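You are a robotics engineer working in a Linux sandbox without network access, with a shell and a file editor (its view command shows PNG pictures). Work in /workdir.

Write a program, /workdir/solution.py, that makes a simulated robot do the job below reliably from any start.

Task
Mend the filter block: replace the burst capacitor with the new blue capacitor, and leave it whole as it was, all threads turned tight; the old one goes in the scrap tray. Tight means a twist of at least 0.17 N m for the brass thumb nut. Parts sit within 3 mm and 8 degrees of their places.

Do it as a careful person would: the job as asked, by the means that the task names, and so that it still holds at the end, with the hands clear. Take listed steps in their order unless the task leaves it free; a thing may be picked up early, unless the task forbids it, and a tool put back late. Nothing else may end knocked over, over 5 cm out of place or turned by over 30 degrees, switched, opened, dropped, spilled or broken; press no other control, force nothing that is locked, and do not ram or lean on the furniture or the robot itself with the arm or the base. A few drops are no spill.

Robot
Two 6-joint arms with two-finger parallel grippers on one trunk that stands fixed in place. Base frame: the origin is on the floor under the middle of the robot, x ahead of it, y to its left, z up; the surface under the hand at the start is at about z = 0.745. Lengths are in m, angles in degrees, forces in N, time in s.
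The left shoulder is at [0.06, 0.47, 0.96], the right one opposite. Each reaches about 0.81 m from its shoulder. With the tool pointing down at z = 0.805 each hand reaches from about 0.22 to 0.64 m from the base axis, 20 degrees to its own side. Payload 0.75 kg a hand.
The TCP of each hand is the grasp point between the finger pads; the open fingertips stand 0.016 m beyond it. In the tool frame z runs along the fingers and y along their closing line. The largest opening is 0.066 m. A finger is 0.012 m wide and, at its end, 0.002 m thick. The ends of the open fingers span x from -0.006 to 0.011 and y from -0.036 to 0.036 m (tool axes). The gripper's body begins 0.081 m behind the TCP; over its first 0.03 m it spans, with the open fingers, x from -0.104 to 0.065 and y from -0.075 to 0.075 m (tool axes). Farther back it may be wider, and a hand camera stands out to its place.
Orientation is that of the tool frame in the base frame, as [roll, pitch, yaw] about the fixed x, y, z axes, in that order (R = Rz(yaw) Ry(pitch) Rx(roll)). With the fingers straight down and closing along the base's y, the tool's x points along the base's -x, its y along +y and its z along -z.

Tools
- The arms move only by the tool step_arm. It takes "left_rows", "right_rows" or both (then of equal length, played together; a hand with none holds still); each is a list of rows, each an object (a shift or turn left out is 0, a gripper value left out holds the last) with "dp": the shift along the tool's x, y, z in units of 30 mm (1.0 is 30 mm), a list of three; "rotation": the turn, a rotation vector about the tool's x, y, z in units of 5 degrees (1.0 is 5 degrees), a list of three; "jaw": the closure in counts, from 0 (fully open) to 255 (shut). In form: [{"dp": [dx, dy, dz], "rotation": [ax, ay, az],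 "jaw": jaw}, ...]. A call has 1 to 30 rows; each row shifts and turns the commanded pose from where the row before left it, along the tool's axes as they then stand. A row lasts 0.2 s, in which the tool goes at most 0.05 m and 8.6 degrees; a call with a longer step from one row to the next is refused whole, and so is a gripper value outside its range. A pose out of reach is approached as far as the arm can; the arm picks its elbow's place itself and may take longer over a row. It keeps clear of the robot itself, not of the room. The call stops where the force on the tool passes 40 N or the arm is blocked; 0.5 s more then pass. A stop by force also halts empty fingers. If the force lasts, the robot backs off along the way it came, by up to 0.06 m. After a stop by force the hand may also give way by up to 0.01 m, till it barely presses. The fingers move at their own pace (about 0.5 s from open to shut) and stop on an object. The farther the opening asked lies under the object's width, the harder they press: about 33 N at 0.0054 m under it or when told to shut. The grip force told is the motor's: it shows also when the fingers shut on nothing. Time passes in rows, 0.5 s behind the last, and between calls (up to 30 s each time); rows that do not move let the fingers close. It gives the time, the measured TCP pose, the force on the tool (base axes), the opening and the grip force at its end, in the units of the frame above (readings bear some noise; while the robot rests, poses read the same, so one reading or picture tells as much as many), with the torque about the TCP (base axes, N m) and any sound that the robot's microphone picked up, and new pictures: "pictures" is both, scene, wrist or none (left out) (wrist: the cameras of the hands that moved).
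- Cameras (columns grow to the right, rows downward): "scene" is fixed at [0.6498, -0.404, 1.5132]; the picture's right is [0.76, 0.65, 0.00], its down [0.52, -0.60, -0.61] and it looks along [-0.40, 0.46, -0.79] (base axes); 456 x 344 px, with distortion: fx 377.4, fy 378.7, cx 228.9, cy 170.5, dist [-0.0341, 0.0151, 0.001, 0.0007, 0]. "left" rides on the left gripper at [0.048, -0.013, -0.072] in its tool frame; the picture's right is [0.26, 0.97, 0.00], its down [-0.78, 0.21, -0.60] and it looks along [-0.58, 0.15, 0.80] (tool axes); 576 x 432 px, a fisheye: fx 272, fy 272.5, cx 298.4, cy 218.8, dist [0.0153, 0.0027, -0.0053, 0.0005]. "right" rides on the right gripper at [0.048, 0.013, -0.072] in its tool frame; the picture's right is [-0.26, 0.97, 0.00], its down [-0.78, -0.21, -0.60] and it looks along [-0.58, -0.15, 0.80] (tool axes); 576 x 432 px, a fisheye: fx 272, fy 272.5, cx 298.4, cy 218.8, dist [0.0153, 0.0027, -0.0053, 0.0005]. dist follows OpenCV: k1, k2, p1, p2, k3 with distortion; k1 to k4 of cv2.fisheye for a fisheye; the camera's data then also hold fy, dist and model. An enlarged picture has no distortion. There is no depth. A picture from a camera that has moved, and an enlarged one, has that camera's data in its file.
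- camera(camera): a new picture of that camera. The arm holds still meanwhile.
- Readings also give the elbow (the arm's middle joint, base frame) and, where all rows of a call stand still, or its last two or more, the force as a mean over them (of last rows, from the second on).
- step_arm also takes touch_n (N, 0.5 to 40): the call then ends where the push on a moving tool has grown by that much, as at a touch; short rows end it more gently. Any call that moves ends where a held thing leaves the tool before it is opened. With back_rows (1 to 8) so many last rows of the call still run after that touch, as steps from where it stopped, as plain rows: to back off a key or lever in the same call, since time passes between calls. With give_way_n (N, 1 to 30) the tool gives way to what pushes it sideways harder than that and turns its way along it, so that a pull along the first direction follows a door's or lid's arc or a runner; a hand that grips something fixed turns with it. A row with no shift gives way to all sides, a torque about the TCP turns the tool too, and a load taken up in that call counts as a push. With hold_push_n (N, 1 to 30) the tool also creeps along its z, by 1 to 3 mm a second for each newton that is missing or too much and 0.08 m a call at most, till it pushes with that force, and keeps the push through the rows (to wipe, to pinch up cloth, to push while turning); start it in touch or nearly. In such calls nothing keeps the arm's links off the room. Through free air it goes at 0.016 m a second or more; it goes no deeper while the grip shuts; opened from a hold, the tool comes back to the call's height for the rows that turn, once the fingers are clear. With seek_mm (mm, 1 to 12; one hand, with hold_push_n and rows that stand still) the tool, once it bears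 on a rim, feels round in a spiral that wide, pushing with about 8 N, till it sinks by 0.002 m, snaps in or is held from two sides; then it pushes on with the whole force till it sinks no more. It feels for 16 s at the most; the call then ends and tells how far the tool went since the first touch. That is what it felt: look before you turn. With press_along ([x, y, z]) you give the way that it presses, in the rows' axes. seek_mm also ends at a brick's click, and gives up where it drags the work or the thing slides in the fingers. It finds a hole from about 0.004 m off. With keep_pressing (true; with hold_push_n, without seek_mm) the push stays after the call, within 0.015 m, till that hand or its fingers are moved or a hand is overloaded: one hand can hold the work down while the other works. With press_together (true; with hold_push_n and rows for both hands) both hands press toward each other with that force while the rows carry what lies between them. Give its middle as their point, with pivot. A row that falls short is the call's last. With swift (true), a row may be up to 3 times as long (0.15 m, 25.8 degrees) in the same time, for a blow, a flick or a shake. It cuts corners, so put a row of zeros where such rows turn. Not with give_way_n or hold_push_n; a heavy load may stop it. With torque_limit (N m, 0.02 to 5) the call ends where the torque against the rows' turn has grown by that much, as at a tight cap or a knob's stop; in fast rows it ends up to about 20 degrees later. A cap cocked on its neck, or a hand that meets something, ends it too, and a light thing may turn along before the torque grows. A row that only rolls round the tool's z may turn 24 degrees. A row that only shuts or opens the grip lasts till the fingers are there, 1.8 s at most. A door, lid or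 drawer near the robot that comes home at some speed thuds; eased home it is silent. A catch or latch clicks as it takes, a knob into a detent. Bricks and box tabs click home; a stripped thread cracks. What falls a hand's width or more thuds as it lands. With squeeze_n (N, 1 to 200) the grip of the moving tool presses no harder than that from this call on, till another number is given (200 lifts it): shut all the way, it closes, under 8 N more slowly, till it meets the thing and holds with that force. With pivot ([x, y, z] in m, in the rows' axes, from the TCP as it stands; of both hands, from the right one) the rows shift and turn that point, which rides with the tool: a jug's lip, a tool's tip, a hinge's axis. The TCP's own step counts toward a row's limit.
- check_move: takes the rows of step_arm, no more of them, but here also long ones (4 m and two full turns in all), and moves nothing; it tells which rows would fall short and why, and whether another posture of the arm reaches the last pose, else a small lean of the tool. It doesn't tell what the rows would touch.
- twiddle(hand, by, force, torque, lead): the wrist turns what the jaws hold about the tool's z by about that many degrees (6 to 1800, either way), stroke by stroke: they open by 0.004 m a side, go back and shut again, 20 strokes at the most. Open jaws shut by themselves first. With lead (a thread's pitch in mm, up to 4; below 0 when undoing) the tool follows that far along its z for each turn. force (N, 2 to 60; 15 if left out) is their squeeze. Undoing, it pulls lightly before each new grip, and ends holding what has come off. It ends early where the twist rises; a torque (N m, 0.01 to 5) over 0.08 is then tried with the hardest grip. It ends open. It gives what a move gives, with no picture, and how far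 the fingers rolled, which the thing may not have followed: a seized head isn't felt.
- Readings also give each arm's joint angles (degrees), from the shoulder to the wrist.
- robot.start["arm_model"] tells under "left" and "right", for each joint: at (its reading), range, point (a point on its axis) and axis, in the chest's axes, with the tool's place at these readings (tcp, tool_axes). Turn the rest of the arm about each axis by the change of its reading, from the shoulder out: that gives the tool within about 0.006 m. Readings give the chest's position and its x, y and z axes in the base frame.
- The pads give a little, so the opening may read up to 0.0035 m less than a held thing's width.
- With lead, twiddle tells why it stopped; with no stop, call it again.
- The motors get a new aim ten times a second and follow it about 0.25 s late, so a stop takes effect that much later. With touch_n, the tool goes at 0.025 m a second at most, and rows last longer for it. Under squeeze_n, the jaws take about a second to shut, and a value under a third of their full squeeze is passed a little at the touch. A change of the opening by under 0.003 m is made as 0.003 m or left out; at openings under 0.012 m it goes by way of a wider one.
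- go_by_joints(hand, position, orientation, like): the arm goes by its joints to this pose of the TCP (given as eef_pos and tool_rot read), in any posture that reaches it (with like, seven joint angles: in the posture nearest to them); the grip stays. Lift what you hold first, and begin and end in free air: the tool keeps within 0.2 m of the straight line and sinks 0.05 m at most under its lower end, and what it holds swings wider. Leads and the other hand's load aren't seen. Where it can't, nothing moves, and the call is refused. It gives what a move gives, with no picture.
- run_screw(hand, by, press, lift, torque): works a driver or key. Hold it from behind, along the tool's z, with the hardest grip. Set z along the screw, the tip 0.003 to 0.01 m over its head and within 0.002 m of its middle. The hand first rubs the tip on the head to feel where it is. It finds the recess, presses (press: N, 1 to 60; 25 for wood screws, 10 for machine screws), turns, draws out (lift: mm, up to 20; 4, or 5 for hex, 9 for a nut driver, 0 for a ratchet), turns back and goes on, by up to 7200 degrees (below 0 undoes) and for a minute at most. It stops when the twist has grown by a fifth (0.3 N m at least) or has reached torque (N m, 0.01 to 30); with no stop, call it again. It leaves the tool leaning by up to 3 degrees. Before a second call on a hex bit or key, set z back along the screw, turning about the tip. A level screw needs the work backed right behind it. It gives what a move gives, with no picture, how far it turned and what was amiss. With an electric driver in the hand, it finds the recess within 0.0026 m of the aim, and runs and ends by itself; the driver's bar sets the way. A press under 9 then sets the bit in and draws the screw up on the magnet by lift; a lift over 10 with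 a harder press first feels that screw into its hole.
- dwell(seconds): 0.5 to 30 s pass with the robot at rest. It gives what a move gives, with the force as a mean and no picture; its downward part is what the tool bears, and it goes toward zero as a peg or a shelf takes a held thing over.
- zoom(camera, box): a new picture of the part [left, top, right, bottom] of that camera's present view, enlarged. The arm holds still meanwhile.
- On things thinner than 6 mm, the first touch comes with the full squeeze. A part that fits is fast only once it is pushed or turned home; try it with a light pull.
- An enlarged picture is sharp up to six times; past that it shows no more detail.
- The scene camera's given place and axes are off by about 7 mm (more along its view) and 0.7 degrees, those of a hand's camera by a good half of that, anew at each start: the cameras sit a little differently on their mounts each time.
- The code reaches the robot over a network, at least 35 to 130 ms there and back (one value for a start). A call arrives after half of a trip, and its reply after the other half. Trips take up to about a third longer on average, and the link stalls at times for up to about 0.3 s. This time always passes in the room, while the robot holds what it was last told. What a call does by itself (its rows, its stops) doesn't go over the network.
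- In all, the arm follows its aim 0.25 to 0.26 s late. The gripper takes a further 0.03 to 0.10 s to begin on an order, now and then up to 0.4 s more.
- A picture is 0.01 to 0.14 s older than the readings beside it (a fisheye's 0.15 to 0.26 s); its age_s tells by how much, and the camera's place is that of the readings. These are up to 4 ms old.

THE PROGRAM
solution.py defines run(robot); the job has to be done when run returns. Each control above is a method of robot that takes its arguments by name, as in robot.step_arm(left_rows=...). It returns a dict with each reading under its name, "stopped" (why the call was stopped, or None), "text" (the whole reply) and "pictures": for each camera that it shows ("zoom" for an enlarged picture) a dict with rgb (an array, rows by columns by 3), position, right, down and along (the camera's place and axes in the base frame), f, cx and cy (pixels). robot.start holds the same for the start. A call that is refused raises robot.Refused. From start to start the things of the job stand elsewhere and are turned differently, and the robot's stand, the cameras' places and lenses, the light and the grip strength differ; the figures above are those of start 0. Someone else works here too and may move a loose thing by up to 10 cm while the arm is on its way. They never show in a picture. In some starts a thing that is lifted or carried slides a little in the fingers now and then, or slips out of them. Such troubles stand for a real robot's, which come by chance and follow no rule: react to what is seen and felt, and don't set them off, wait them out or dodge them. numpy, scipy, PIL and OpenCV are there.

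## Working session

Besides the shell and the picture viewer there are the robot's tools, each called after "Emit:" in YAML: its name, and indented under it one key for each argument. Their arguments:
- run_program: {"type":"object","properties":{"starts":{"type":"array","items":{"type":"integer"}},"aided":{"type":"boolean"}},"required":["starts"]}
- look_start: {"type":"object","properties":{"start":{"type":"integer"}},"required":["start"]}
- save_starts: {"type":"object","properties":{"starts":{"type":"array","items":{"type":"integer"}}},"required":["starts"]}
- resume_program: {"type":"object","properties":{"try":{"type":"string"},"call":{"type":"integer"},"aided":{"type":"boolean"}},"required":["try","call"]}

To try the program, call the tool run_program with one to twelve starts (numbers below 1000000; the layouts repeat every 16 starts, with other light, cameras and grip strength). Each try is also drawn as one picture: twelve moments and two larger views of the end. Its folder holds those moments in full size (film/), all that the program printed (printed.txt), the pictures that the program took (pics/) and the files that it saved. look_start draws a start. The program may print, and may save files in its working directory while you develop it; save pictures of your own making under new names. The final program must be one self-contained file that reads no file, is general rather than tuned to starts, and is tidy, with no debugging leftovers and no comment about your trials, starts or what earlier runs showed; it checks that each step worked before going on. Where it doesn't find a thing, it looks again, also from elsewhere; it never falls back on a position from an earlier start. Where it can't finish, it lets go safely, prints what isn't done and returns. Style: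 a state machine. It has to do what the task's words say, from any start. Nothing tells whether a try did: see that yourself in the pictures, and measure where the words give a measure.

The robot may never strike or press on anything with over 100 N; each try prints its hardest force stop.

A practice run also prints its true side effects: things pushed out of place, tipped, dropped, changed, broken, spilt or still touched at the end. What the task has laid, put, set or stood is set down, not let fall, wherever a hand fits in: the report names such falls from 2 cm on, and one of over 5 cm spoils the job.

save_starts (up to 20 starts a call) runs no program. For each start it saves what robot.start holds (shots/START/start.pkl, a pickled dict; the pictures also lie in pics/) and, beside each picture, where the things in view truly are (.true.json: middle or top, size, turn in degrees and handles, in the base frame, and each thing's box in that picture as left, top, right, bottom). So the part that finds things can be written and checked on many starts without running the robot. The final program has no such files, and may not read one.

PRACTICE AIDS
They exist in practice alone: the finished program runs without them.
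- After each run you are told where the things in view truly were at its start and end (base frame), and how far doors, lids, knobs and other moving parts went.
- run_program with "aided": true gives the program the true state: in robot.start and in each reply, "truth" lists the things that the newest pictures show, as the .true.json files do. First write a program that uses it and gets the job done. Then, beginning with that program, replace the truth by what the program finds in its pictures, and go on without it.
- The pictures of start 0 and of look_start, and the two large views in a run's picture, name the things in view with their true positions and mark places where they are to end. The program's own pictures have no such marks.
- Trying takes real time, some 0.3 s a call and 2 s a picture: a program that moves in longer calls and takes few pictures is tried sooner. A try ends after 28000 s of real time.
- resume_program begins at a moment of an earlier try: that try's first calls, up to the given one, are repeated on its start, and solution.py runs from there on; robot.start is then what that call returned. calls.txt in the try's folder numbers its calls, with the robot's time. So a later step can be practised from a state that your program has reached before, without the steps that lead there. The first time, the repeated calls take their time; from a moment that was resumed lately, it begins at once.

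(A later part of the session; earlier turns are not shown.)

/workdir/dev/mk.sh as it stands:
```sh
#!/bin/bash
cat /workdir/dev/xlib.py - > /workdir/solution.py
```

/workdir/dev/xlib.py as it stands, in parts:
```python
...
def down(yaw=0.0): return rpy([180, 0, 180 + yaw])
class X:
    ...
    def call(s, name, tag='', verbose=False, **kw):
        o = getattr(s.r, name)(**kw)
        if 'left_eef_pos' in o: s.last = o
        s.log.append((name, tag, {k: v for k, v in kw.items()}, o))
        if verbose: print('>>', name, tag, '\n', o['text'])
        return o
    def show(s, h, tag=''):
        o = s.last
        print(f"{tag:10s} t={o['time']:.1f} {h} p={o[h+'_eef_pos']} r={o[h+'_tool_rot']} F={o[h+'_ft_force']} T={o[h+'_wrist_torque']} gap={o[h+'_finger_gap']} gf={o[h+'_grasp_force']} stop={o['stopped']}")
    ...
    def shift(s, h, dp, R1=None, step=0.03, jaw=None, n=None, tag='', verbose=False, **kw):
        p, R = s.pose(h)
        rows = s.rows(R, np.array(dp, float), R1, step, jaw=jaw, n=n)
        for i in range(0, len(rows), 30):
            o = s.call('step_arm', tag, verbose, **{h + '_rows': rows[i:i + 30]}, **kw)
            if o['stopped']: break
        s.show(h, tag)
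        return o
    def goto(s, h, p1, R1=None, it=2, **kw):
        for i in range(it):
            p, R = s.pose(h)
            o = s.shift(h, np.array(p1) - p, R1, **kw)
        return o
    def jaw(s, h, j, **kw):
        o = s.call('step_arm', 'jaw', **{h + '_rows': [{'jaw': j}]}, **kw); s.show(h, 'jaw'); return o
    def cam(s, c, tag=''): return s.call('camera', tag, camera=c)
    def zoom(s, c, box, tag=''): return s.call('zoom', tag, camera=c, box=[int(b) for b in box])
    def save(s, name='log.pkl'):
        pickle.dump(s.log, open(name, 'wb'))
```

```bash
cd /workdir/runs/002_start0; ls . pics film; cut -c1-900 printed.txt | head -120; head -5 calls.txt
```

```text
.:
calls.txt
film
film.png
log.pkl
pics
printed.txt
solution.py

film:
00_0s.png
01_6s.png
02_11s.png
03_16s.png
04_22s.png
05_27s.png
06_27s.png
07_33s.png
08_39s.png
09_44s.png
10_49s.png
11_51s.png

pics:
000_left.json
000_left.png
000_right.json
000_right.png
000_scene.json
000_scene.png
006_left.json
006_left.png
007_zoom.json
007_zoom.png
008_zoom.json
008_zoom.png
009_zoom.json
009_zoom.png
010_zoom.json
010_zoom.png
071_left.json
071_left.png
072_scene.json
072_scene.png
074_left.json
074_left.png
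075_zoom.json
075_zoom.png
077_left.json
077_left.png
dict_keys(['stopped', 'text', 'time', 'left_eef_pos', 'left_tool_rot', 'left_ft_force', 'left_wrist_torque', 'left_finger_gap', 'left_grasp_force', 'left_joint angles', 'left_elbow', 'right_eef_pos', 'right_tool_rot', 'right_ft_force', 'right_wrist_torque', 'right_finger_gap', 'right_grasp_force', 'right_joint angles', 'right_elbow', 'chest position', 'chest axes', 'truth', 'pictures', 'arm_model'])
['Refused', 'start']
>> step_arm  
 time: 1.8
left_eef_pos: [0.3051, 0.1796, 1.0667]
left_tool_rot: [179.1, -0.9, 179.8]
left_ft_force: [-1.3, 0.6, -1.1]
left_wrist_torque: [-0.04, 0.0, -0.02]
left_finger_gap: 0.0661
left_grasp_force: 0.1
left_joint angles: [49.8, 4.9, 0.0, 82.8, 0.1, 93.7, 49.6]
left_elbow: [0.1151, 0.4051, 1.2539]
right_eef_pos: [0.3311, -0.2476, 0.9997]
right_tool_rot: [180.0, -0.2, 179.7]
right_ft_force: [1.7, 1.4, 0.0]
right_wrist_torque: [-0.02, 0.06, -0.03]
right_finger_gap: 0.0661
right_grasp_force: 0.1
right_joint angles: [39.3, -0.3, 0.0, 102.1, 0.2, 78.5, 39.5]
right_elbow: [0.1049, -0.4329, 1.2598]
right joints allow a turn about the tool's z of: [130.0, -210.0]
chest position: [-0.0, -0.0, 0.9601]
chest axes: [[1.0, 0.0, 0.0], [0.0, 1.0, 0.0], [0.0, 0.0, 1.0]]
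           t=1.8 right p=[0.3311, -0.2476, 0.9997] r=[180.0, -0.2, 179.7] F=[1.7, 1.4, 0.0] T=[-0.02, 0.06, -0.03] gap=0.0661 gf=0.1 stop=None
           t=4.0 left p=[0.4001, 0.0313, 0.9297] r=[179.7, -0.3, 179.9] F=[-3.5, 5.4, -1.8] T=[0.01, 0.03, -0.03] gap=0.0661 gf=0.0 stop=None
           t=4.8 left p=[0.4023, 0.0284, 0.9301] r=[-179.8, 0.1, -179.8] F=[-0.1, 0.0, 1.3] T=[0.0, 0.03, -0.05] gap=0.0661 gf=0.0 stop=None
           t=5.5 left p=[0.4009, 0.0298, 0.9262] r=[179.7, -0.3, -179.7] F=[0.1, -1.3, -0.4] T=[0.01, 0.01, 0.01] gap=0.0661 gf=0.1 stop=None
taken
dict_keys(['stopped', 'text', 'taken', 'truth', 'pictures'])
[{'name': 'grey filter cover', 'centre': [0.375, 0.03, 0.8], 'size': [0.152, 0.058, 0.036], 'yaw': -90.0, 'tilt': 0, 'foot_top_z': [0.782, 0.818]}, {'name': 'blue capacitor', 'centre': [0.472, 0.245, 0.768], 'size': [0.022, 0.044, 0.022], 'yaw': 171.0, 'tilt': 9, 'foot_top_z': [0.755, 0.78]}, {'name': 'brass thumb nut', 'centre': [0.375, 0.094, 0.823], 'size': [0.025, 0.025, 0.011], 'yaw': -90.0, 'tilt': 0, 'foot_top_z': [0.818, 0.829]}, {'name': 'brass thumb nut', 'centre': [0.375, -0.034, 0.823], 'size': [0.025, 0.025, 0.011], 'yaw': -90.0, 'tilt': 0, 'foot_top_z': [0.818, 0.829]}, {'name': 'scrap tray', 'top': [0.398, -0.195, 0.761], 'size': [0.09, 0.11], 'yaw': -90.0}, {'name': 'filter block', 'centre': [0.403, 0.03, 0.793], 'size': [0.2, 0.136, 0.073], 'yaw': -90.0, 'tilt': 0, 'foot_top_z': [0.757, 0.83]}, {'name': 'filter board', 'centre': [0.388, 0.03, 0.761], 'size': [0.62, 0.22,
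1.38 times; it has an f, cx and cy of its own
{'position': array([0.3529, 0.0156, 0.9982]), 'right': array([-0.2602,  0.9656,  0.0061]), 'down': array([0.7777, 0.2058, 0.594 ]), 'along': array([ 0.5723,  0.1593, -0.8044]), 'f': 374.1, 'cx': 299.2, 'cy': 510.1, 'age_s': 0.234, 'rgb': (576, 576, 3)}
{'position': array([0.3529, 0.0156, 0.9982]), 'right': array([-0.2601,  0.9656,  0.0061]), 'down': array([0.7777, 0.2058, 0.594 ]), 'along': array([ 0.5723,  0.1593, -0.8045]), 'f': 1435.8, 'cx': 290.2, 'cy': 999.9, 'age_s': 0.244, 'rgb': (576, 576, 3)}
{'position': array([0.3529, 0.0156, 0.9982]), 'right': array([-0.2601,  0.9656,  0.0061]), 'down': array([0.7777, 0.2057, 0.594 ]), 'along': array([ 0.5723,  0.1593, -0.8045]), 'f': 296.6, 'cx': 284.3, 'cy': 352.7, 'age_s': 0.22, 'rgb': (576, 576, 3)}
{'position': array([0.3529, 0.0156, 0.9982]), 'right': array([-0.2601,  0.9656,  0.0061]), 'down': array([0.7778, 0.2057, 0.594 ]), 'along': array([ 0.5723,  0.1593, -0.8045]), 'f': 134.3, 'cx': 287.8, 'cy': 287.8, 'age_s': 0.23, 'rgb': (576, 576, 3)}
zero       t=6.9 left p=[0.4008, 0.0298, 0.9262] r=[179.7, -0.3, -179.7] F=[1.2, -1.7, 0.8] T=[0.0, 0.01, 0.04] gap=0.0661 gf=0.0 stop=None
zero       t=7.7 left p=[0.4007, 0.0298, 0.9261] r=[179.7, -0.3, -179.7] F=[2.4, -1.3, 0.4] T=[0.0, 0.0, 0.04] gap=0.0661 gf=0.0 stop=None
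zero       t=8.5 left p=[0.4006, 0.0298, 0.9261] r=[179.7, -0.3, -179.7] F=[1.5, -0.7, -0.7] T=[-0.03, -0.01, 0.02] gap=0.0661 gf=0.1 stop=None
zero       t=9.2 left p=[0.4005, 0.0298, 0.9261] r=[179.7, -0.3, -179.7] F=[1.3, -2.4, 0.6] T=[-0.04, 0.01, 0.05] gap=0.0661 gf=0.0 stop=None
x0.001     t=10.0 left p=[0.4004, 0.0303, 0.9261] r=[179.6, -0.4, -179.8] F=[-2.2, 2.2, -1.5] T=[-0.07, -0.02, 0.04] gap=0.0661 gf=0.0 stop=None
x0.001     t=10.8 left p=[0.4004, 0.0303, 0.9261] r=[179.6, -0.4, -179.8] F=[-1.7, 2.1, -0.8] T=[-0.06, -0.02, 0.06] gap=0.0661 gf=0.0 stop=None
x0.001     t=11.6 left p=[0.4002, 0.0302, 0.9269] r=[179.5, -0.4, -179.9] F=[-1.1, 2.0, 0.6] T=[0.02, 0.06, -0.01] gap=0.0661 gf=0.0 stop=None
x0.001     t=12.4 left p=[0.4007, 0.0295, 0.9291] r=[179.8, -0.2, -179.9] F=[-4.6, 5.3, -0.8] T=[-0.05, 0.01, 0.02] gap=0.0661 gf=0.0 stop=None
x0.001     t=13.2 left p=[0.4008, 0.0294, 0.9292] r=[179.8, -0.2, -179.9] F=[-3.1, 3.8, -0.2] T=[0.01, -0.02, 0.02] gap=0.0661 gf=0.0 stop=None
x0.001     t=14.0 left p=[0.4014, 0.0286, 0.9303] r=[179.9, -0.1, -179.9] F=[-3.9, 5.3, -0.7] T=[-0.03, 0.02, 0.05] gap=0.0661 gf=0.1 stop=None
x-0.001    t=14.8 left p=[0.4017, 0.0283, 0.9303] r=[180.0, 0.0, -179.9] F=[0.3, -0.5, 0.1] T=[0.03, 0.04, 0.02] gap=0.0661 gf=0.0 stop=None
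x-0.001    t=15.6 left p=[0.4021, 0.0279, 0.9298] r=[-179.9, 0.0, -179.9] F=[2.0, -1.3, -0.4] T=[-0.01, 0.02, -0.01] gap=0.0661 gf=0.0 stop=None
x-0.001    t=16.4 left p=[0.4018, 0.0285, 0.9278] r=[179.9, -0.1, -179.9] F=[2.5, -3.5, 0.3] T=[0.0, 0.07, -0.01] gap=0.0661 gf=0.1 stop=None
x-0.001    t=17.2 left p=[0.4018, 0.0285, 0.9276] r=[179.9, -0.1, -179.9] F=[2.0, -2.8, 0.4] T=[-0.02, 0.03, 0.01] gap=0.0661 gf=0.1 stop=None
x-0.001    t=17.9 left p=[0.4008, 0.0298, 0.9234] r=[179.5, -0.4, -179.9] F=[3.8, -3.8, 0.0] T=[0.02, 0.05, -0.03] gap=0.0661 gf=0.1 stop=None
x-0.001    t=18.7 left p=[0.4007, 0.0298, 0.9231] r=[179.5, -0.4, -179.9] F=[3.1, -4.3, 0.6] T=[0.01, 0.01, -0.03] gap=0.0661 gf=0.0 stop=None
x-0.001    t=19.5 left p=[0.3998, 0.0303, 0.9202] r=[179.3, -0.6, -179.9] F=[4.5, -4.3, 0.4] T=[0.03, 0.01, -0.05] gap=0.0661 gf=0.0 stop=None
x-0.001    t=20.3 left p=[0.3997, 0.0303, 0.9203] r=[179.3, -0.5, -179.9] F=[5.4, -6.1, 0.0] T=[0.04, 0.02, -0.04] gap=0.0661 gf=0.0 stop=None
y0.001     t=21.1 left p=[0.3988, 0.0313, 0.9191] r=[179.2, -0.6, -179.9] F=[5.5, -6.6, 1.2] T=[0.04, 0.02, -0.05] gap=0.0661 gf=0.0 stop=None
y0.001     t=21.9 left p=[0.3982, 0.0322, 0.9191] r=[179.2, -0.6, -179.9] F=[5.1, -5.4, 0.3] T=[0.01, 0.04, -0.03] gap=0.0661 gf=0.0 stop=None
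y0.001     t=22.7 left p=[0.3979, 0.0325, 0.9192] r=[179.2, -0.6, -180.0] F=[4.6, -6.2, 0.0] T=[0.03, 0.03, -0.02] gap=0.0661 gf=0.0 stop=None
y0.001     t=23.5 left p=[0.3977, 0.0327, 0.9194] r=[179.2, -0.6, -180.0] F=[4.5, -5.7, 1.1] T=[0.04, 0.07, 0.02] gap=0.0661 gf=0.1 stop=None
y0.001     t=24.3 left p=[0.3972, 0.0332, 0.9191] r=[179.2, -0.6, -180.0] F=[5.4, -6.6, 1.0] T=[0.03, 0.06, 0.03] gap=0.0661 gf=0.1 stop=None
y0.001     t=25.1 left p=[0.3965, 0.034, 0.9187] r=[179.1, -0.7, -180.0] F=[5.8, -5.6, 0.4] T=[0.03, 0.04, 0.01] gap=0.0661 gf=0.1 stop=None
y-0.001    t=25.9 left p=[0.3964, 0.0341, 0.9188] r=[179.1, -0.6, -180.0] F=[3.8, -3.9, 0.4] T=[-0.01, 0.02, -0.02] gap=0.0661 gf=0.0 stop=None
y-0.001    t=26.7 left p=[0.3962, 0.0345, 0.92] r=[179.0, -0.7, 180.0] F=[-1.1, 1.9, -1.3] T=[-0.06, 0.01, -0.03] gap=0.0661 gf=0.0 stop=None
y-0.001    t=27.4 left p=[0.3963, 0.0344, 0.9204] r=[179.1, -0.7, 180.0] F=[-1.7, 1.9, -1.1] T=[-0.06, -0.01, 0.0] gap=0.0661 gf=0.1 stop=None
y-0.001    t=28.2 left p=[0.3964, 0.0341, 0.9208] r=[179.1, -0.7, 180.0] F=[-1.6, 1.1, -2.1] T=[-0.09, -0.02, -0.03] gap=0.0661 gf=0.2 stop=None
y-0.001    t=29.0 left p=[0.3976, 0.0326, 0.9263] r=[179.6, -0.3, 180.0] F=[-2.0, 4.7, -1.0] T=[-0.03, -0.01, 0.01] gap=0.0661 gf=0.0 stop=None
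y-0.001    t=29.8 left p=[0.3976, 0.0324, 0.9265] r=[179.6, -0.3, 180.0] F=[-3.1, 4.0, -0.6] T=[-0.03, 0.0, -0.04] gap=0.0661 gf=0.1 stop=None
y-0.001    t=30.6 left p=[0.3977, 0.0304, 0.9303] r=[179.9, -0.1, 180.0] F=[-4.3, 5.3, -0.7] T=[-0.03, -0.02, -0.08] gap=0.0661 gf=0.2 stop=None
y-0.001    t=31.4 left p=[0.397, 0.0294, 0.9305] r=[179.9, -0.1, 180.0] F=[-4.1, 5.0, -0.8] T=[-0.04, 0.02, -0.03] gap=0.0661 gf=0.1 stop=None
z0.001     t=32.2 left p=[0.3969, 0.0291, 0.9308] r=[179.9, -0.1, 180.0] F=[-4.4, 4.6, -0.8] T=[-0.06, -0.01, -0.05] gap=0.0661 gf=0.1 stop=None
z0.001     t=33.0 left p=[0.3969, 0.0292, 0.9322] r=[179.9, -0.1, 180.0] F=[-4.1, 5.4, -0.7] T=[-0.06, -0.02, -0.03] gap=0.0661 gf=0.1 stop=None
z0.001     t=33.8 left p=[0.3973, 0.0289, 0.9334] r=[179.9, -0.1, 180.0] F=[-4.3, 5.7, -1.7] T=[-0.03, 0.03, -0.02] gap=0.0661 gf=0.1 stop=None
z0.001     t=34.6 left p=[0.3973, 0.0288, 0.9334] r=[179.9, -0.1, 180.0] F=[-0.7, 1.3, 0.3] T=[0.06, 0.02, -0.02] gap=0.0661 gf=0.1 stop=None
z0.001     t=35.4 left p=[0.3972, 0.0288, 0.9334] r=[179.8, -0.1, 180.0] F=[-2.2, 3.9, -1.3] T=[-0.02, 0.01, -0.03] gap=0.0661 gf=0.1 stop=None
z0.001     t=36.1 left p=[0.3969, 0.0292, 0.9335] r=[179.7, -0.2, 180.0] F=[-2.8, 4.9, -1.4] T=[-0.07, -0.01, -0.01] gap=0.0661 gf=0.1 stop=None
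z0.001     t=36.9 left p=[0.396, 0.0296, 0.9335] r=[179.6, -0.3, -180.0] F=[-2.6, 3.3, -2.6] T=[-0.03, 0.01, -0.05] gap=0.0661 gf=0.1 stop=None
z0.001     t=37.7 left p=[0.3963, 0.0295, 0.9345] r=[179.6, -0.2, -180.0] F=[-3.7, 5.3, -1.2] T=[-0.05, -0.02, -0.02] gap=0.0661 gf=0.1 stop=None
z-0.001    t=38.5 left p=[0.3963, 0.0294, 0.9346] r=[179.6, -0.2, -180.0] F=[-3.3, 4.3, -1.1] T=[-0.02, 0.01, -0.03] gap=0.0661 gf=0.1 stop=None
z-0.001    t=39.3 left p=[0.3965, 0.0291, 0.9347] r=[179.7, -0.2, 180.0] F=[-2.2, 3.6, -0.3] T=[0.03, 0.04, -0.05] gap=0.0661 gf=0.1 stop=None
z-0.001    t=40.1 left p=[0.3969, 0.0287, 0.9348] r=[179.8, -0.1, 180.0] F=[-2.6, 3.7, -1.0] T=[0.02, 0.01, -0.01] gap=0.0661 gf=0.1 stop=None
z-0.001    t=40.9 left p=[0.3976, 0.0277, 0.9346] r=[-179.9, 0.1, 180.0] F=[0.6, -0.5, 0.3] T=[-0.01, 0.04, 0.01] gap=0.0661 gf=0.2 stop=None
z-0.001    t=41.7 left p=[0.3977, 0.0275, 0.9345] r=[-179.9, 0.2, 180.0] F=[0.2, 0.1, 1.0] T=[0.03, 0.01, -0.05] gap=0.0661 gf=0.1 stop=None
z-0.001    t=42.5 left p=[0.3977, 0.0275, 0.9343] r=[-179.9, 0.1, 180.0] F=[-0.1, 1.3, 0.9] T=[0.02, -0.01, -0.03] gap=0.0661 gf=0.0 stop=None
z-0.001    t=43.3 left p=[0.398, 0.0271, 0.9344] r=[-179.7, 0.3, 180.0] F=[1.2, -0.8, 0.1] T=[0.0, 0.02, -0.01] gap=0.0661 gf=0.0 stop=None
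z-0.001    t=44.0 left p=[0.398, 0.027, 0.9342] r=[-179.7, 0.3, 180.0] F=[-0.2, 0.6, 0.6] T=[0.03, 0.06, 0.01] gap=0.0661 gf=0.0 stop=None
z-0.001    t=44.8 left p=[0.3983, 0.0265, 0.9332] r=[-179.6, 0.3, 180.0] F=[0.5, -0.6, 1.7] T=[0.03, 0.03, 0.0] gap=0.0661 gf=0.0 stop=None
z-0.001    t=45.6 left p=[0.398, 0.0265, 0.9311] r=[-179.7, 0.3, -180.0] F=[1.1, -0.1, 1.5] T=[0.03, 0.04, -0.02] gap=0.0661 gf=0.0 stop=None
           t=47.0 left p=[0.3718, 0.0925, 0.8501] r=[179.1, -0.7, -180.0] F=[3.1, -2.9, -0.9] T=[0.0, 0.05, 0.05] gap=0.0661 gf=0.1 stop=None
           t=47.8 left p=[0.3754, 0.0943, 0.8583] r=[179.9, 0.0, 180.0] F=[1.5, -3.2, -2.0] T=[-0.05, 0.0, 0.01] gap=0.0661 gf=0.1 stop=None
           t=48.6 left p=[0.3749, 0.0947, 0.8606] r=[179.9, 0.0, -179.9] F=[2.5, -2.6, -0.9] T=[-0.05, -0.02, 0.03] gap=0.0661 gf=0.1 stop=None
jaw        t=50.0 left p=[0.3753, 0.0944, 0.8618] r=[-179.8, 0.3, -179.9] F=[1.3, -2.5, -1.4] T=[-0.04, 0.01, 0.02] gap=0.0 gf=25.2 stop=None
jaw        t=51.2 left p=[0.3753, 0.0945, 0.8619] r=[-179.8, 0.3, -179.9] F=[2.3, -2.8, -1.3] T=[0.01, 0.02, 0.01] gap=0.0329 gf=0.1 stop=None
1 1.8 s step_arm
2 4.0 s step_arm
3 4.8 s step_arm
4 5.5 s step_arm
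5 5.6 s camera
```

```bash
cd /workdir/dev; cat > mont.py <<'EOF'
#!/usr/bin/env python3
import sys
from PIL import Image, ImageDraw
import os
# usage: mont.py cols cell files...
cols=int(sys.argv[1]); cell=int(sys.argv[2]); fs=sys.argv[3:]
ims=[Image.open(f).convert('RGB') for f in fs]
ims=[i.resize((cell,int(i.height*cell/i.width)),Image.LANCZOS) for i in ims]
h=max(i.height for i in ims); rows=(len(ims)+cols-1)//cols
M=Image.new('RGB',(cols*cell,rows*h)); d=ImageDraw.Draw(M)
for k,(i,f) in enumerate(zip(ims,fs)):
    M.paste(i,((k%cols)*cell,(k//cols)*h)); d.text(((k%cols)*cell+3,(k//cols)*h+3),os.path.basename(f)[:-4],fill=(0,255,0))
M.save('/tmp/m.png')
EOF
chmod +x mont.py; cd ../runs/002_start0/pics; /workdir/dev/mont.py 3 576 006_left.png 007_zoom.png 008_zoom.png 071_left.png 074_left.png 075_zoom.png
```

```text
(no output)
```

View /tmp/m.png

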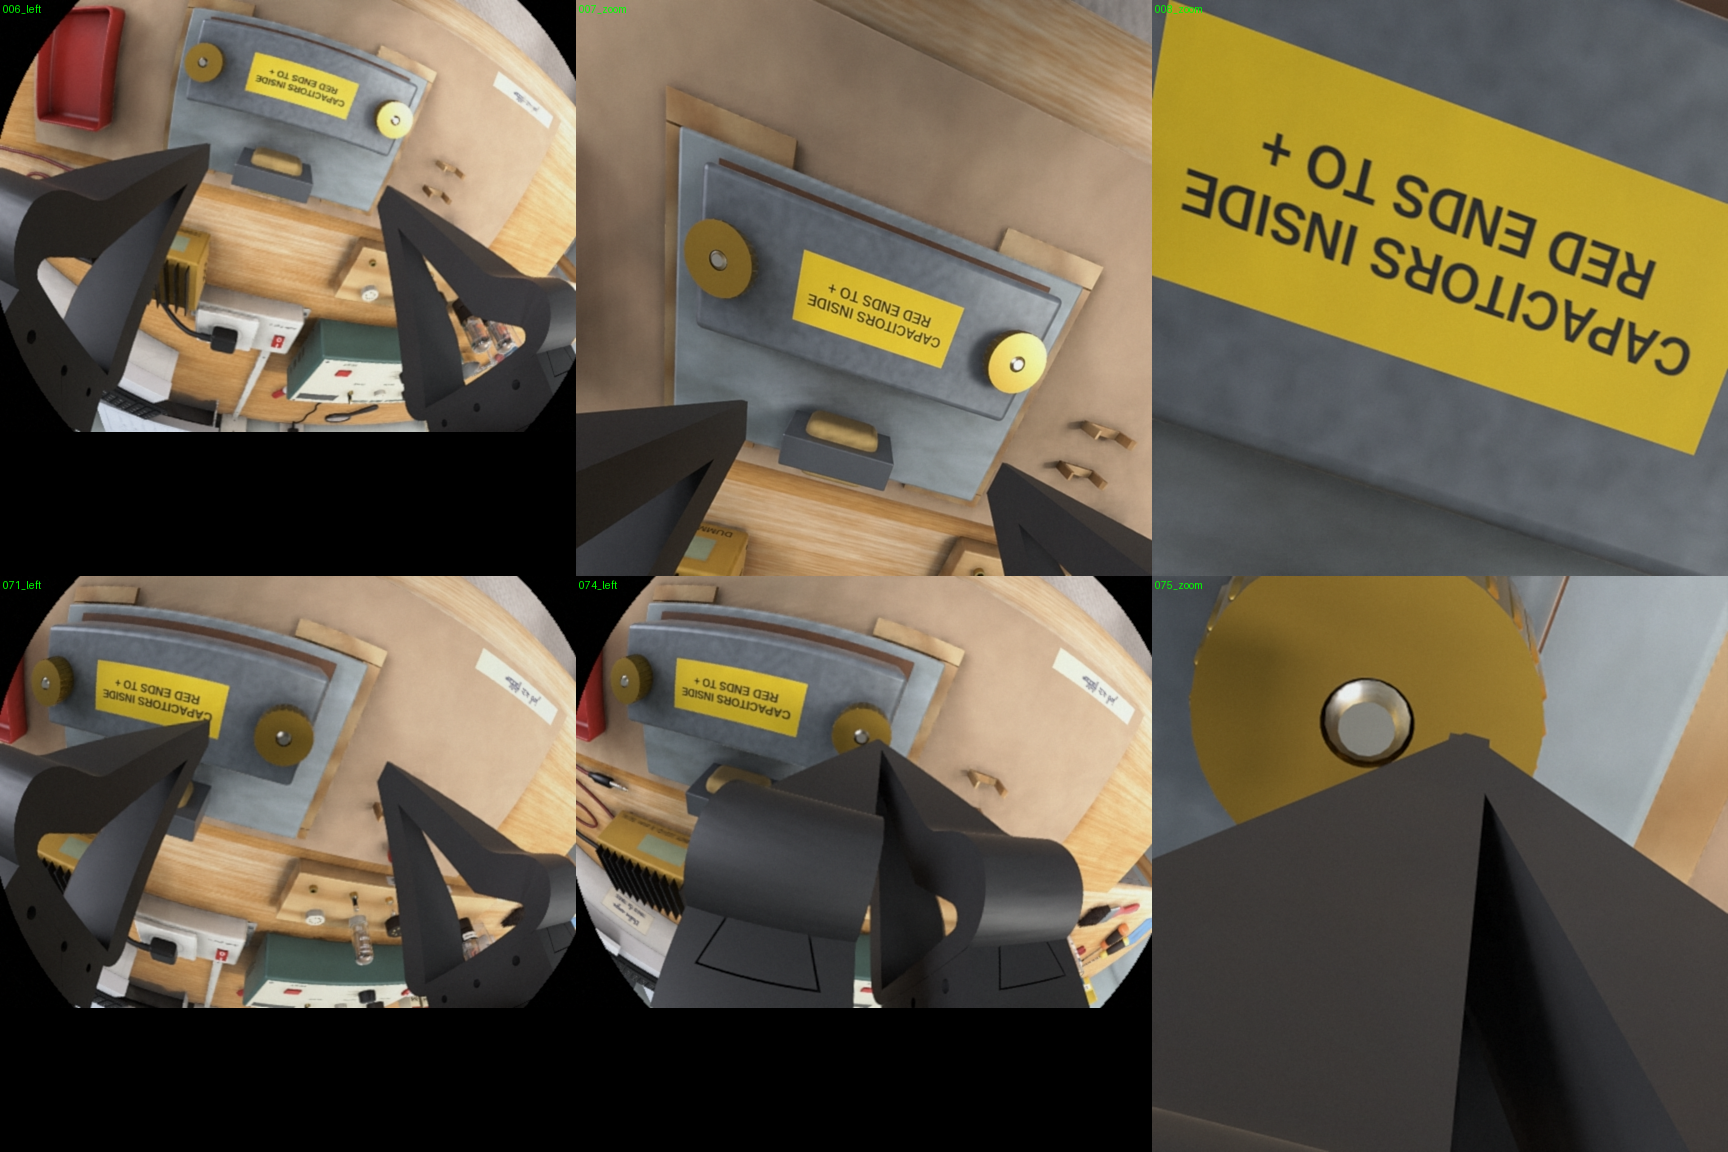

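```bash
cd /workdir/dev; cat > geo.py <<'EOF'
import numpy as np, cv2, pickle, json
from scipy.spatial.transform import Rotation as Rot
from scipy.optimize import least_squares
np.set_printoptions(precision=4, suppress=True, linewidth=160)
def rpy(a): return Rot.from_euler('xyz', a, degrees=True).as_matrix()
def camR(p):
    R=np.array([p['right'],p['down'],p['along']],float).T
    u,_,v=np.linalg.svd(R); return u@v
def projc(p,X):
    X=np.atleast_2d(X)
    if p.get('model')=='fisheye':
        r=np.hypot(X[:,0],X[:,1]); t=np.arctan2(r,X[:,2]); k=p['dist']
        td=t*(1+k[0]*t**2+k[1]*t**4+k[2]*t**6+k[3]*t**8); s=td/np.maximum(r,1e-12)
        return np.c_[p['f']*X[:,0]*s+p['cx'],p['fy']*X[:,1]*s+p['cy']]
    x=X[:,0]/X[:,2]; y=X[:,1]/X[:,2]
    if p.get('model')=='radial':
        k=p['dist']; r2=x*x+y*y; s=1+k[0]*r2+k[1]*r2**2+k[4]*r2**3
        x,y=x*s+2*k[2]*x*y+k[3]*(r2+2*x*x), y*s+k[2]*(r2+2*y*y)+2*k[3]*x*y
    return np.c_[p['f']*x+p['cx'],p.get('fy',p['f'])*y+p['cy']]
def proj(p,X): return projc(p,(np.atleast_2d(X)-p['position'])@camR(p))
def rayc(p,uv):
    uv=np.atleast_2d(uv).astype(float)
    x=(uv[:,0]-p['cx'])/p['f']; y=(uv[:,1]-p['cy'])/p.get('fy',p['f'])
    if p.get('model')=='fisheye':
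        td=np.hypot(x,y); t=td.copy(); k=p['dist']
        for i in range(8): t=td/(1+k[0]*t**2+k[1]*t**4+k[2]*t**6+k[3]*t**8)
        s=np.sin(t)/np.maximum(td,1e-12); return np.c_[x*s,y*s,np.cos(t)]
    d=np.c_[x,y,np.ones_like(x)]; return d/np.linalg.norm(d,axis=1)[:,None]
def onz(p,uv,z):
    d=rayc(p,uv)@camR(p).T; o=np.array(p['position']); return o+d*((z-o[2])/d[:,2])[:,None]
def load(run,name='log.pkl'): return pickle.load(open(f'/workdir/runs/{run}/{name}','rb'))
def pics(log): return [(i,t,c,p) for i,(n,t,k,o) in enumerate(log) for c,p in (o.get('pictures') or {}).items()]
EOF
python3 - <<'EOF'
from geo import *
L=load('002_start0'); P=pics(L)
for i,t,c,p in P:
    if c=='scene': continue
    print(i,c,proj(p,[[.375,.094,.829],[.375,-.034,.829]]).round(1).tolist())
p=P[1][3]
print(onz(p,[[142,260],[441,364]],.829))
print(onz(p,[[229,249],[388,309],[373,369],[217,318]],.818))
p=P[5][3]; print(onz(p,[[283,161],[46,106]],.829))
p=P[8][3]; print(onz(p,[[214,150]],.829))
EOF
```

```text
4 left [[403.7, 116.0], [207.8, 63.5]]
5 zoom [[459.1, 354.2], [154.0, 261.7]]
6 zoom [[903.9, 401.7], [-267.1, 46.6]]
7 zoom [[411.1, 229.1], [169.2, 155.8]]
8 zoom [[345.2, 231.8], [235.7, 198.6]]
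62 left [[298.1, 167.2], [52.1, 123.6]]
65 left [[299.7, 165.6], [55.0, 121.7]]
66 zoom [[297.7, 172.0], [-1771.3, -336.1]]
68 left [[299.4, 165.6], [55.0, 121.8]]
[[ 0.3756 -0.0384  0.829 ]
 [ 0.3807  0.0884  0.829 ]]
[[ 0.3645 -0.0088  0.818 ]
 [ 0.3677  0.0602  0.818 ]
 [ 0.3928  0.0633  0.818 ]
 [ 0.3902 -0.0101  0.818 ]]
[[ 0.3738  0.0872  0.829 ]
 [ 0.3657 -0.0376  0.829 ]]
[[0.3749 0.0878 0.829 ]]
```

```bash
cd /workdir/dev; ./mk.sh <<'EOF'
def run(robot):
    x = X(robot)
    x.goto('right', [0.33, -0.25, 1.0], down(), it=1)
    x.goto('left', [0.36, 0.24, 0.82], down(), it=2)
    x.cam('left', 'open')
    x.zoom('left', [161, 96, 257, 192], 'tipL'); x.zoom('left', [338, 138, 434, 234], 'tipR')
    x.jaw('left', 128); x.cam('left', 'half'); x.zoom('left', [220, 90, 380, 250], 'half')
    x.jaw('left', 255); x.zoom('left', [256, 120, 352, 216], 'shut')
    x.jaw('left', 0)
    x.goto('right', [0.36, -0.02, 0.88], down(60), it=2)
    x.goto('left', [0.36, 0.17, 0.88], down(), it=2)
    x.cam('right', 'side'); x.cam('scene')
    x.zoom('scene', [260, 90, 340, 170])
    x.save()
EOF
```

```text
(no output)
```

Emit:
run_program:
  starts: [0]
  aided: true

```text
start 0: the program ran to its end; ended at 14 s after 19 calls; force stops 0; side effects: none; picture: runs/003_start0/film.png
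truly, at the start (base frame, m): grey filter cover middle [0.375, 0.03, 0.8], turned -90.0 degrees; blue capacitor middle [0.472, 0.245, 0.768], turned 171.0 degrees; brass thumb nut middle [0.375, 0.094, 0.823], turned -90.0 degrees; brass thumb nut middle [0.375, -0.034, 0.823], turned -90.0 degrees; scrap tray top [0.398, -0.195, 0.761], turned -90.0 degrees; scrap tray middle [0.398, -0.195, 0.769], turned -90.0 degrees; filter block middle [0.403, 0.03, 0.793], turned -90.0 degrees; filter board middle [0.388, 0.03, 0.761], turned -90.0 degrees; speaker plug middle [0.528, -0.17, 0.752], turned -177.0 degrees; dummy load middle [0.608, -0.09, 0.781], turned -90.0 degrees; speaker lead middle [0.574, -0.315, 0.748]; spare preamp valve middle [0.585, 0.245, 0.798], turned -90.0 degrees; spare rectifier valve middle [0.58, 0.36, 0.815], turned -90.0 degrees; amplifier plug middle [0.705, 0.022, 0.793], turned -90.0 degrees; valve rack middle [0.565, 0.3, 0.756], turned -90.0 degrees; spare power valve middle [0.58, 0.42, 0.817], turned -90.0 degrees
truly, at the end (base frame, m): grey filter cover middle [0.375, 0.03, 0.8], turned -90.0 degrees; blue capacitor middle [0.472, 0.245, 0.768], turned 171.0 degrees; brass thumb nut middle [0.375, 0.094, 0.823], turned -90.0 degrees; brass thumb nut middle [0.375, -0.034, 0.823], turned -90.0 degrees; scrap tray top [0.398, -0.195, 0.761], turned -90.0 degrees; filter block middle [0.403, 0.03, 0.793], turned -90.0 degrees; filter board middle [0.388, 0.03, 0.761], turned -90.0 degrees; blackened fuse middle [0.537, 0.215, 0.779], turned -90.0 degrees; scrap tray middle [0.398, -0.195, 0.769], turned -90.0 degrees; glass fuse middle [0.537, 0.26, 0.779], turned -90.0 degrees; spare preamp valve middle [0.585, 0.245,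 0.798], turned -90.0 degrees; speaker plug middle [0.528, -0.17, 0.752], turned -177.0 degrees; valve rack middle [0.565, 0.3, 0.756], turned -90.0 degrees; dummy load middle [0.608, -0.09, 0.781], turned -90.0 degrees; spare rectifier valve middle [0.58, 0.36, 0.815], turned -90.0 degrees; spare power valve middle [0.58, 0.42, 0.817], turned -90.0 degrees
truly, parts that move: test button slides from 0 (shut) to 2 (open) mm: -0 at the start, -0 to -0 on the way, -0 at the end; valve type knob turns from -50 (shut) to 100 (open) degrees: -0 at the start, -0 to -0 on the way, -0 at the end
           t=1.8 right p=[0.3306, -0.2474, 0.9997] r=[180.0, -0.2, 179.7] F=[1.6, 1.5, 0.0] T=[-0.03, 0.05, -0.02] gap=0.0661 gf=0.1 stop=None
           t=4.2 left p=[0.3619, 0.2339, 0.826] r=[-179.6, 0.3, -179.9] F=[0.5, -0.2, 0.3] T=[0.06, 0.03, 0.03] gap=0.0661 gf=0.0 stop=None
           t=5.0 left p=[0.3604, 0.2405, 0.8191] r=[-179.5, 0.4, 180.0] F=[-0.3, -0.1, 1.9] T=[0.02, 0.01, 0.01] gap=0.0661 gf=0.0 stop=None
jaw        t=6.2 left p=[0.3583, 0.242, 0.8172] r=[180.0, -0.2, 180.0] F=[-1.3, 1.2, 0.9] T=[0.03, 0.03, 0.03] gap=0.0329 gf=0.1 stop=None
jaw        t=7.4 left p=[0.359, 0.2413, 0.8174] r=[-179.7, -0.1, 179.9] F=[0.9, 0.0, 1.4] T=[0.04, 0.02, 0.04] gap=0.0 gf=25.8 stop=None
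jaw        t=8.7 left p=[0.3597, 0.241, 0.8169] r=[-179.7, 0.1, 179.8] F=[0.4, -0.4, 1.4] T=[0.03, 0.03, 0.03] gap=0.0659 gf=0.1 stop=None
           t=11.1 right p=[0.3593, -0.0253, 0.8831] r=[-179.8, 0.2, -120.5] F=[-2.8, -2.9, -0.7] T=[0.0, 0.0, -0.06] gap=0.0661 gf=0.1 stop=None
           t=11.9 right p=[0.3621, -0.0196, 0.8804] r=[-179.9, 0.0, -119.9] F=[-2.9, -3.2, 0.2] T=[0.02, -0.03, 0.01] gap=0.0661 gf=0.2 stop=None
           t=13.3 left p=[0.3573, 0.1748, 0.8776] r=[179.5, -0.4, 179.9] F=[-2.4, 2.3, 0.1] T=[-0.01, 0.0, -0.02] gap=0.0659 gf=0.0 stop=None
           t=14.1 left p=[0.3609, 0.1707, 0.8805] r=[179.9, 0.0, -180.0] F=[-2.3, 3.4, 0.5] T=[-0.02, -0.07, -0.05] gap=0.0659 gf=0.0 stop=None
```

```bash
cd /workdir/runs/003_start0/pics; /workdir/dev/mont.py 3 576 $(ls *zoom.png) $(ls 0[1-9]*right.png)
```

```text
(no output)
```

View /tmp/m.png

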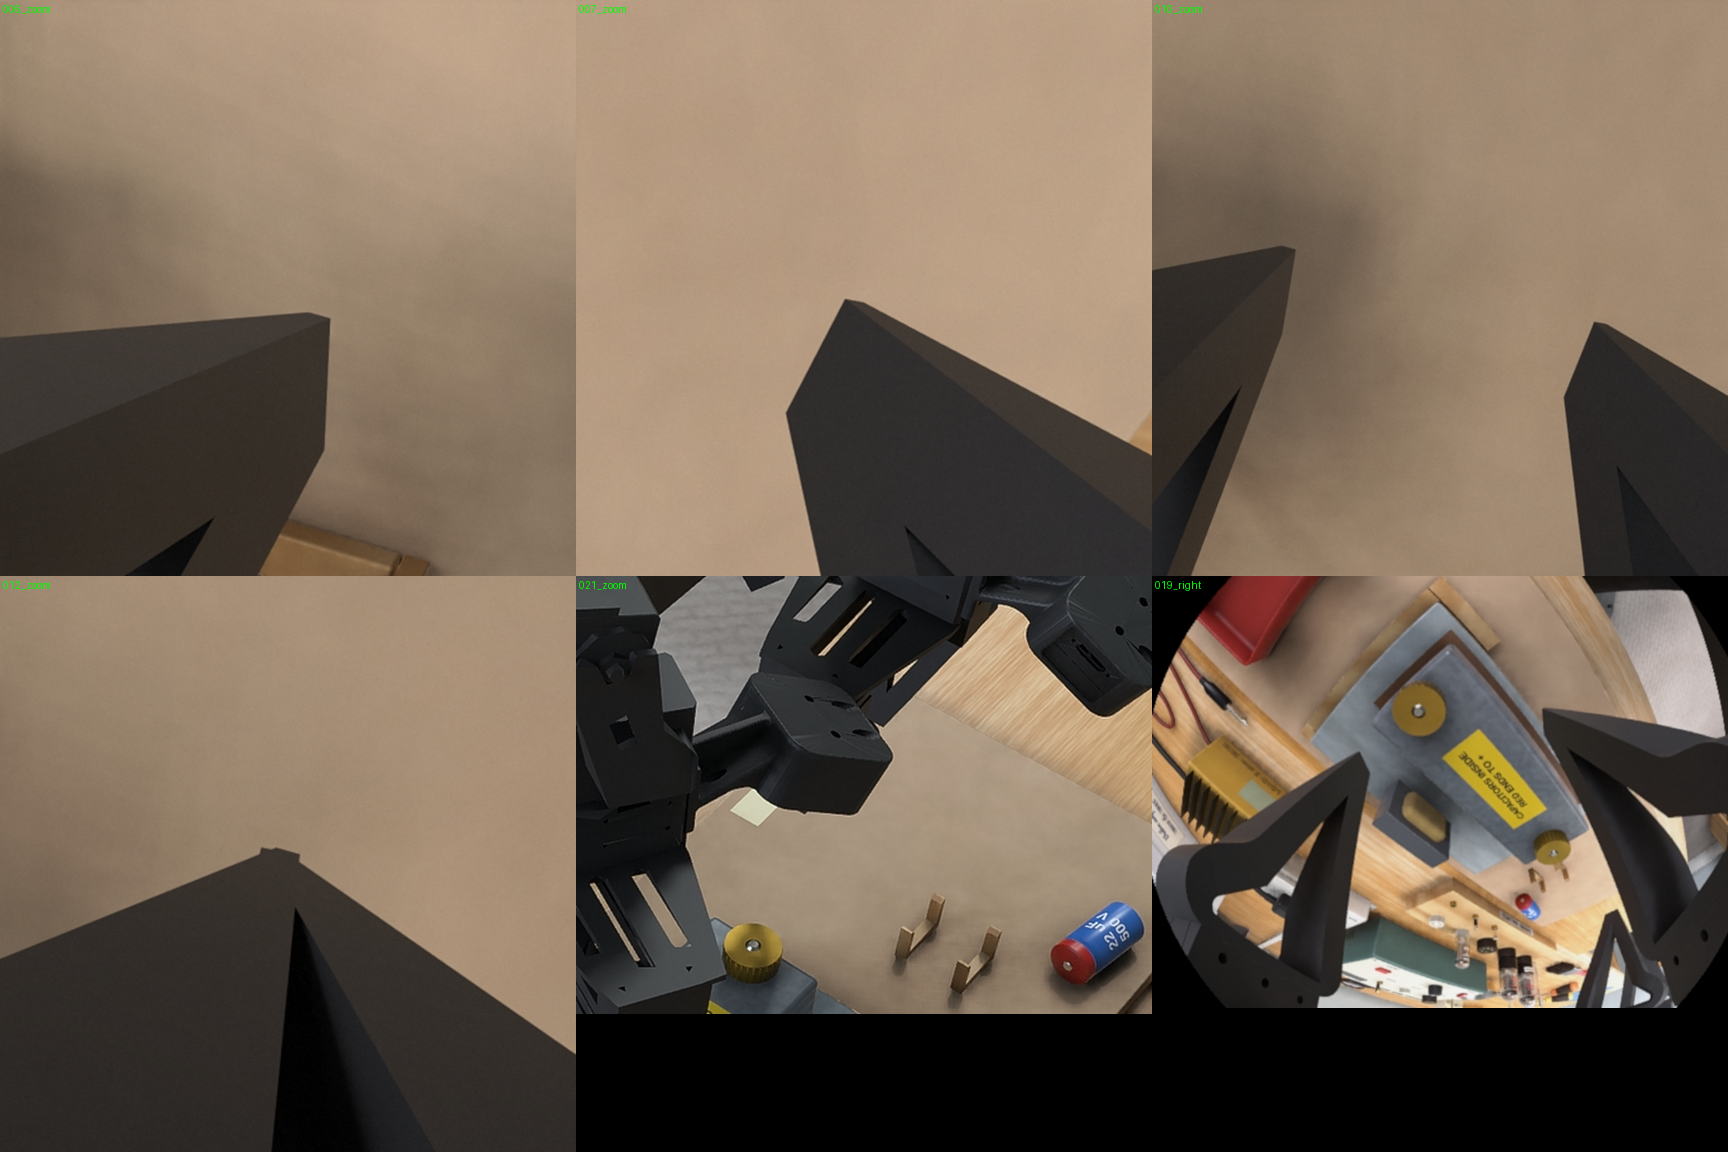

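```bash
cd /workdir/dev; cat > t1.py <<'EOF'
from geo import *
L=load('003_start0'); P={t:(i,p) for i,t,c,p in pics(L)}
def toolcam(i,p,h='left'):
    while h+'_eef_pos' not in L[i][3]: i-=1
    o=L[i][3]; R=rpy(o[h+'_tool_rot']); t=np.array(o[h+'_eef_pos'])
    return R.T@(p['position']-t), R.T@camR(p), o[h+'_finger_gap']
for k in P:
    if k in('open','tipL','tipR','half','shut'): print(k,*toolcam(*P[k]))
obs=[('tipL',-1,0,(330,318)),('tipL',-1,1,(324.5,449)),('tipR',1,0,(269.5,299)),('tipR',1,1,(210,412)),('half',-1,0,(143,249)),('half',-1,1,(130,333)),('half',1,0,(442,322)),('half',1,1,(412,397))]
def res(v):
    r=[]
    for k,s,far,uv in obs:
        t,R,g=toolcam(*P[k]); X=np.array([v[3] if far else 0.006,s*(g/2+v[5]),0.016+far*v[4]])
        r+=list(projc(P[k][1],(X-t-v[:3])@R)[0]-uv)
    return r
s=least_squares(res,[0,0,0,-.006,0,0],x_scale=1e-3); print(s.x*1000,s.fun.round(1))
for k,sg,pts in [('tipL',-1,[(310,313),(0,337),(0,455),(260,575)]),('tipR',1,[(288,302),(575,455),(575,528),(244,575)])]:
    t,R,g=toolcam(*P[k]); d=rayc(P[k][1],pts)@R.T; o=t+s.x[:3]
    y=sg*(g/2+s.x[5]); print(k,(o+d*((y-o[1])/d[:,1])[:,None])*1000)
EOF
python3 t1.py
```

```text
open [ 0.0483 -0.0135 -0.0721] [[ 0.2554 -0.7763 -0.5762]
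 [ 0.9668  0.2046  0.1528]
 [-0.0007 -0.5962  0.8029]] 0.0661
tipL [ 0.0483 -0.0135 -0.072 ] [[ 0.2554 -0.7764 -0.5762]
 [ 0.9668  0.2047  0.1528]
 [-0.0007 -0.5961  0.8029]] 0.0661
tipR [ 0.0483 -0.0135 -0.072 ] [[ 0.2554 -0.7764 -0.5761]
 [ 0.9668  0.2046  0.1529]
 [-0.0008 -0.5961  0.8029]] 0.0661
half [ 0.0483 -0.0135 -0.0719] [[ 0.2556 -0.7763 -0.5762]
 [ 0.9668  0.2055  0.1519]
 [ 0.0005 -0.5959  0.8031]] 0.0329
shut [ 0.0484 -0.0136 -0.0718] [[ 0.2555 -0.7759 -0.5768]
 [ 0.9668  0.2045  0.1532]
 [-0.0009 -0.5968  0.8024]] 0.0
[-3.4527  1.4763  0.8929 -4.0415  0.0649  0.0744] [ 1.2 -1.9 -1.2 -2.4 -0.6  2.3 -1.5  2.1  1.7  0.1 -0.3 -0.7  1.3  0.4  0.   0.3]
tipL [[  8.2989 -33.1244  10.5359]
 [ 22.231  -33.1244 -28.4363]
 [ 18.1117 -33.1244 -29.1866]
 [ -6.2984 -33.1244   1.7472]]
tipR [[  7.4008  33.1244  13.4917]
 [ 17.2727  33.1244 -17.9293]
 [ 15.0757  33.1244 -20.7519]
 [ -6.9558  33.1244   0.7934]]
```

```bash
cd /workdir/dev; ./mk.sh <<'EOF'
def run(robot):
    x = X(robot)
    x.goto('right', [0.33, -0.25, 1.0], down(), it=1)
    x.goto('left', [0.379, 0.0893, 0.88], down(), it=1, jaw=90)
    x.goto('left', [0.379, 0.0893, 0.845], down(), it=3)
    o = x.shift('left', [0, 0, -0.025], step=0.002, touch_n=4, verbose=True)
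    x.cam('left'); x.zoom('left', [220, 90, 380, 250], 'down')
    x.save()
EOF
```

```text
(no output)
```

Emit:
run_program:
  starts: [0]
  aided: true

```text
start 0: the program ran to its end; ended at 9 s after 8 calls; force stops 0; side effects: ht cover is still touched; picture: runs/004_start0/film.png
truly, at the start (base frame, m): grey filter cover middle [0.375, 0.03, 0.8], turned -90.0 degrees; blue capacitor middle [0.472, 0.245, 0.768], turned 171.0 degrees; brass thumb nut middle [0.375, 0.094, 0.823], turned -90.0 degrees; brass thumb nut middle [0.375, -0.034, 0.823], turned -90.0 degrees; scrap tray top [0.398, -0.195, 0.761], turned -90.0 degrees; scrap tray middle [0.398, -0.195, 0.769], turned -90.0 degrees; filter block middle [0.403, 0.03, 0.793], turned -90.0 degrees; filter board middle [0.388, 0.03, 0.761], turned -90.0 degrees; speaker plug middle [0.528, -0.17, 0.752], turned -177.0 degrees; dummy load middle [0.608, -0.09, 0.781], turned -90.0 degrees; speaker lead middle [0.574, -0.315, 0.748]; spare preamp valve middle [0.585, 0.245, 0.798], turned -90.0 degrees; spare rectifier valve middle [0.58, 0.36, 0.815], turned -90.0 degrees; amplifier plug middle [0.705, 0.022, 0.793], turned -90.0 degrees; valve rack middle [0.565, 0.3, 0.756], turned -90.0 degrees; spare power valve middle [0.58, 0.42, 0.817], turned -90.0 degrees
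truly, at the end (base frame, m): grey filter cover middle [0.375, 0.03, 0.8], turned -90.0 degrees; blue capacitor middle [0.472, 0.245, 0.768], turned 171.0 degrees; brass thumb nut middle [0.375, 0.094, 0.823], turned -90.0 degrees; brass thumb nut middle [0.375, -0.034, 0.823], turned -90.0 degrees; scrap tray top [0.398, -0.195, 0.761], turned -90.0 degrees; filter block middle [0.403, 0.03, 0.793], turned -90.0 degrees; filter board middle [0.388, 0.03, 0.761], turned -90.0 degrees; blackened fuse middle [0.537, 0.215, 0.779], turned -90.0 degrees; scrap tray middle [0.398, -0.195, 0.769], turned -90.0 degrees; spare preamp valve middle [0.585, 0.245, 0.798], turned -90.0 degrees; valve rack middle [0.565, 0.3, 0.756], turned -90.0 degrees; dummy load middle [0.608, -0.09, 0.781], turned -90.0 degrees; speaker plug middle [0.528, -0.17, 0.752], turned -177.0 degrees; spare rectifier valve middle [0.58, 0.36, 0.815], turned -90.0 degrees; bench outlet switch middle [0.709, 0.1, 0.784], turned to -12.0 degrees (shut -12.0, open 12.0); amplifier plug middle [0.705, 0.022, 0.793], turned -90.0 degrees
truly, parts that move: bench outlet switch turns from -12 (shut) to 12 (open) degrees: -12 at the start, -12 to -12 on the way, -12 at the end; test button slides from 0 (shut) to 2 (open) mm: -0 at the start, -0 to -0 on the way, -0 at the end
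           t=1.8 right p=[0.3306, -0.2474, 0.9997] r=[180.0, -0.2, 179.7] F=[1.6, 1.5, 0.0] T=[-0.03, 0.05, -0.02] gap=0.0661 gf=0.1 stop=None
           t=4.0 left p=[0.3789, 0.0921, 0.881] r=[179.6, -0.4, 179.9] F=[-2.2, 3.7, -0.8] T=[0.06, 0.06, -0.03] gap=0.043 gf=0.0 stop=None
           t=5.0 left p=[0.3831, 0.0849, 0.8504] r=[-179.2, 0.6, 180.0] F=[-0.1, 0.1, 1.8] T=[0.01, 0.0, -0.05] gap=0.043 gf=0.0 stop=None
           t=5.7 left p=[0.3796, 0.0887, 0.8433] r=[-179.8, 0.1, 180.0] F=[-0.2, -0.6, 0.5] T=[0.03, 0.01, -0.05] gap=0.043 gf=0.1 stop=None
           t=6.5 left p=[0.3787, 0.0897, 0.8425] r=[-180.0, -0.1, -180.0] F=[0.6, -0.7, 1.0] T=[0.0, -0.01, -0.02] gap=0.043 gf=0.0 stop=None
>> step_arm  
 time: 9.0
left_eef_pos: [0.3789, 0.0896, 0.8325]
left_tool_rot: [-179.9, 0.0, -180.0]
left_ft_force: [-1.0, 0.8, 2.9]
left_wrist_torque: [-0.04, 0.01, 0.0]
left_finger_gap: 0.0428
left_grasp_force: 0.1
left_joint angles: [50.0, 36.7, 0.0, 79.6, 0.1, 63.7, 49.9]
left_elbow: [0.206, 0.296, 1.1651]
right_eef_pos: [0.3299, -0.2484, 0.9994]
right_tool_rot: [180.0, -0.2, 179.7]
right_ft_force: [-0.3, 0.0, 0.2]
right_wrist_torque: [-0.01, -0.04, -0.01]
right_finger_gap: 0.0661
right_grasp_force: 0.0
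right_joint angles: [39.3, -0.6, 0.0, 102.4, 0.1, 78.4, 39.5]
right_elbow: [0.104, -0.4338, 1.261]
left joints allow a turn about the tool's z of: [220.0, -120.0]
chest position: [-0.0, -0.0, 0.9601]
chest axes: [[1.0, 0.0, 0.0001], [0.0, 1.0, 0.0], [-0.0001, 0.0, 1.0]]
stopped in row 9 (left hand): the force on the tool changed by as much as was asked; the commanded pose now lies on the row's line, as far along as the tool got
           t=9.0 left p=[0.3789, 0.0896, 0.8325] r=[-179.9, 0.0, -180.0] F=[-1.0, 0.8, 2.9] T=[-0.04, 0.01, 0.0] gap=0.0428 gf=0.1 stop=stopped in row 9 (left hand): the force on the tool changed by as much as was asked; the commanded pose now lies on the row's line, as far along as the tool got
```

```bash
cd /workdir/dev; ./mk.sh <<'EOF'
def run(robot):
    x = X(robot)
    x.shift('left', [0, 0, 0.003])
    x.zoom('left', [220, 90, 380, 250], 'down')
    o = x.call('twiddle', hand='left', by=-1800, lead=-1.0, force=30); x.show('left'); print(o['text'].split('chest axes')[1])
    x.zoom('left', [220, 90, 380, 250], 'down'); x.cam('left')
    print([t for t in o['truth'] if 'nut' in t['name']])
    x.save()
EOF
```

```text
(no output)
```

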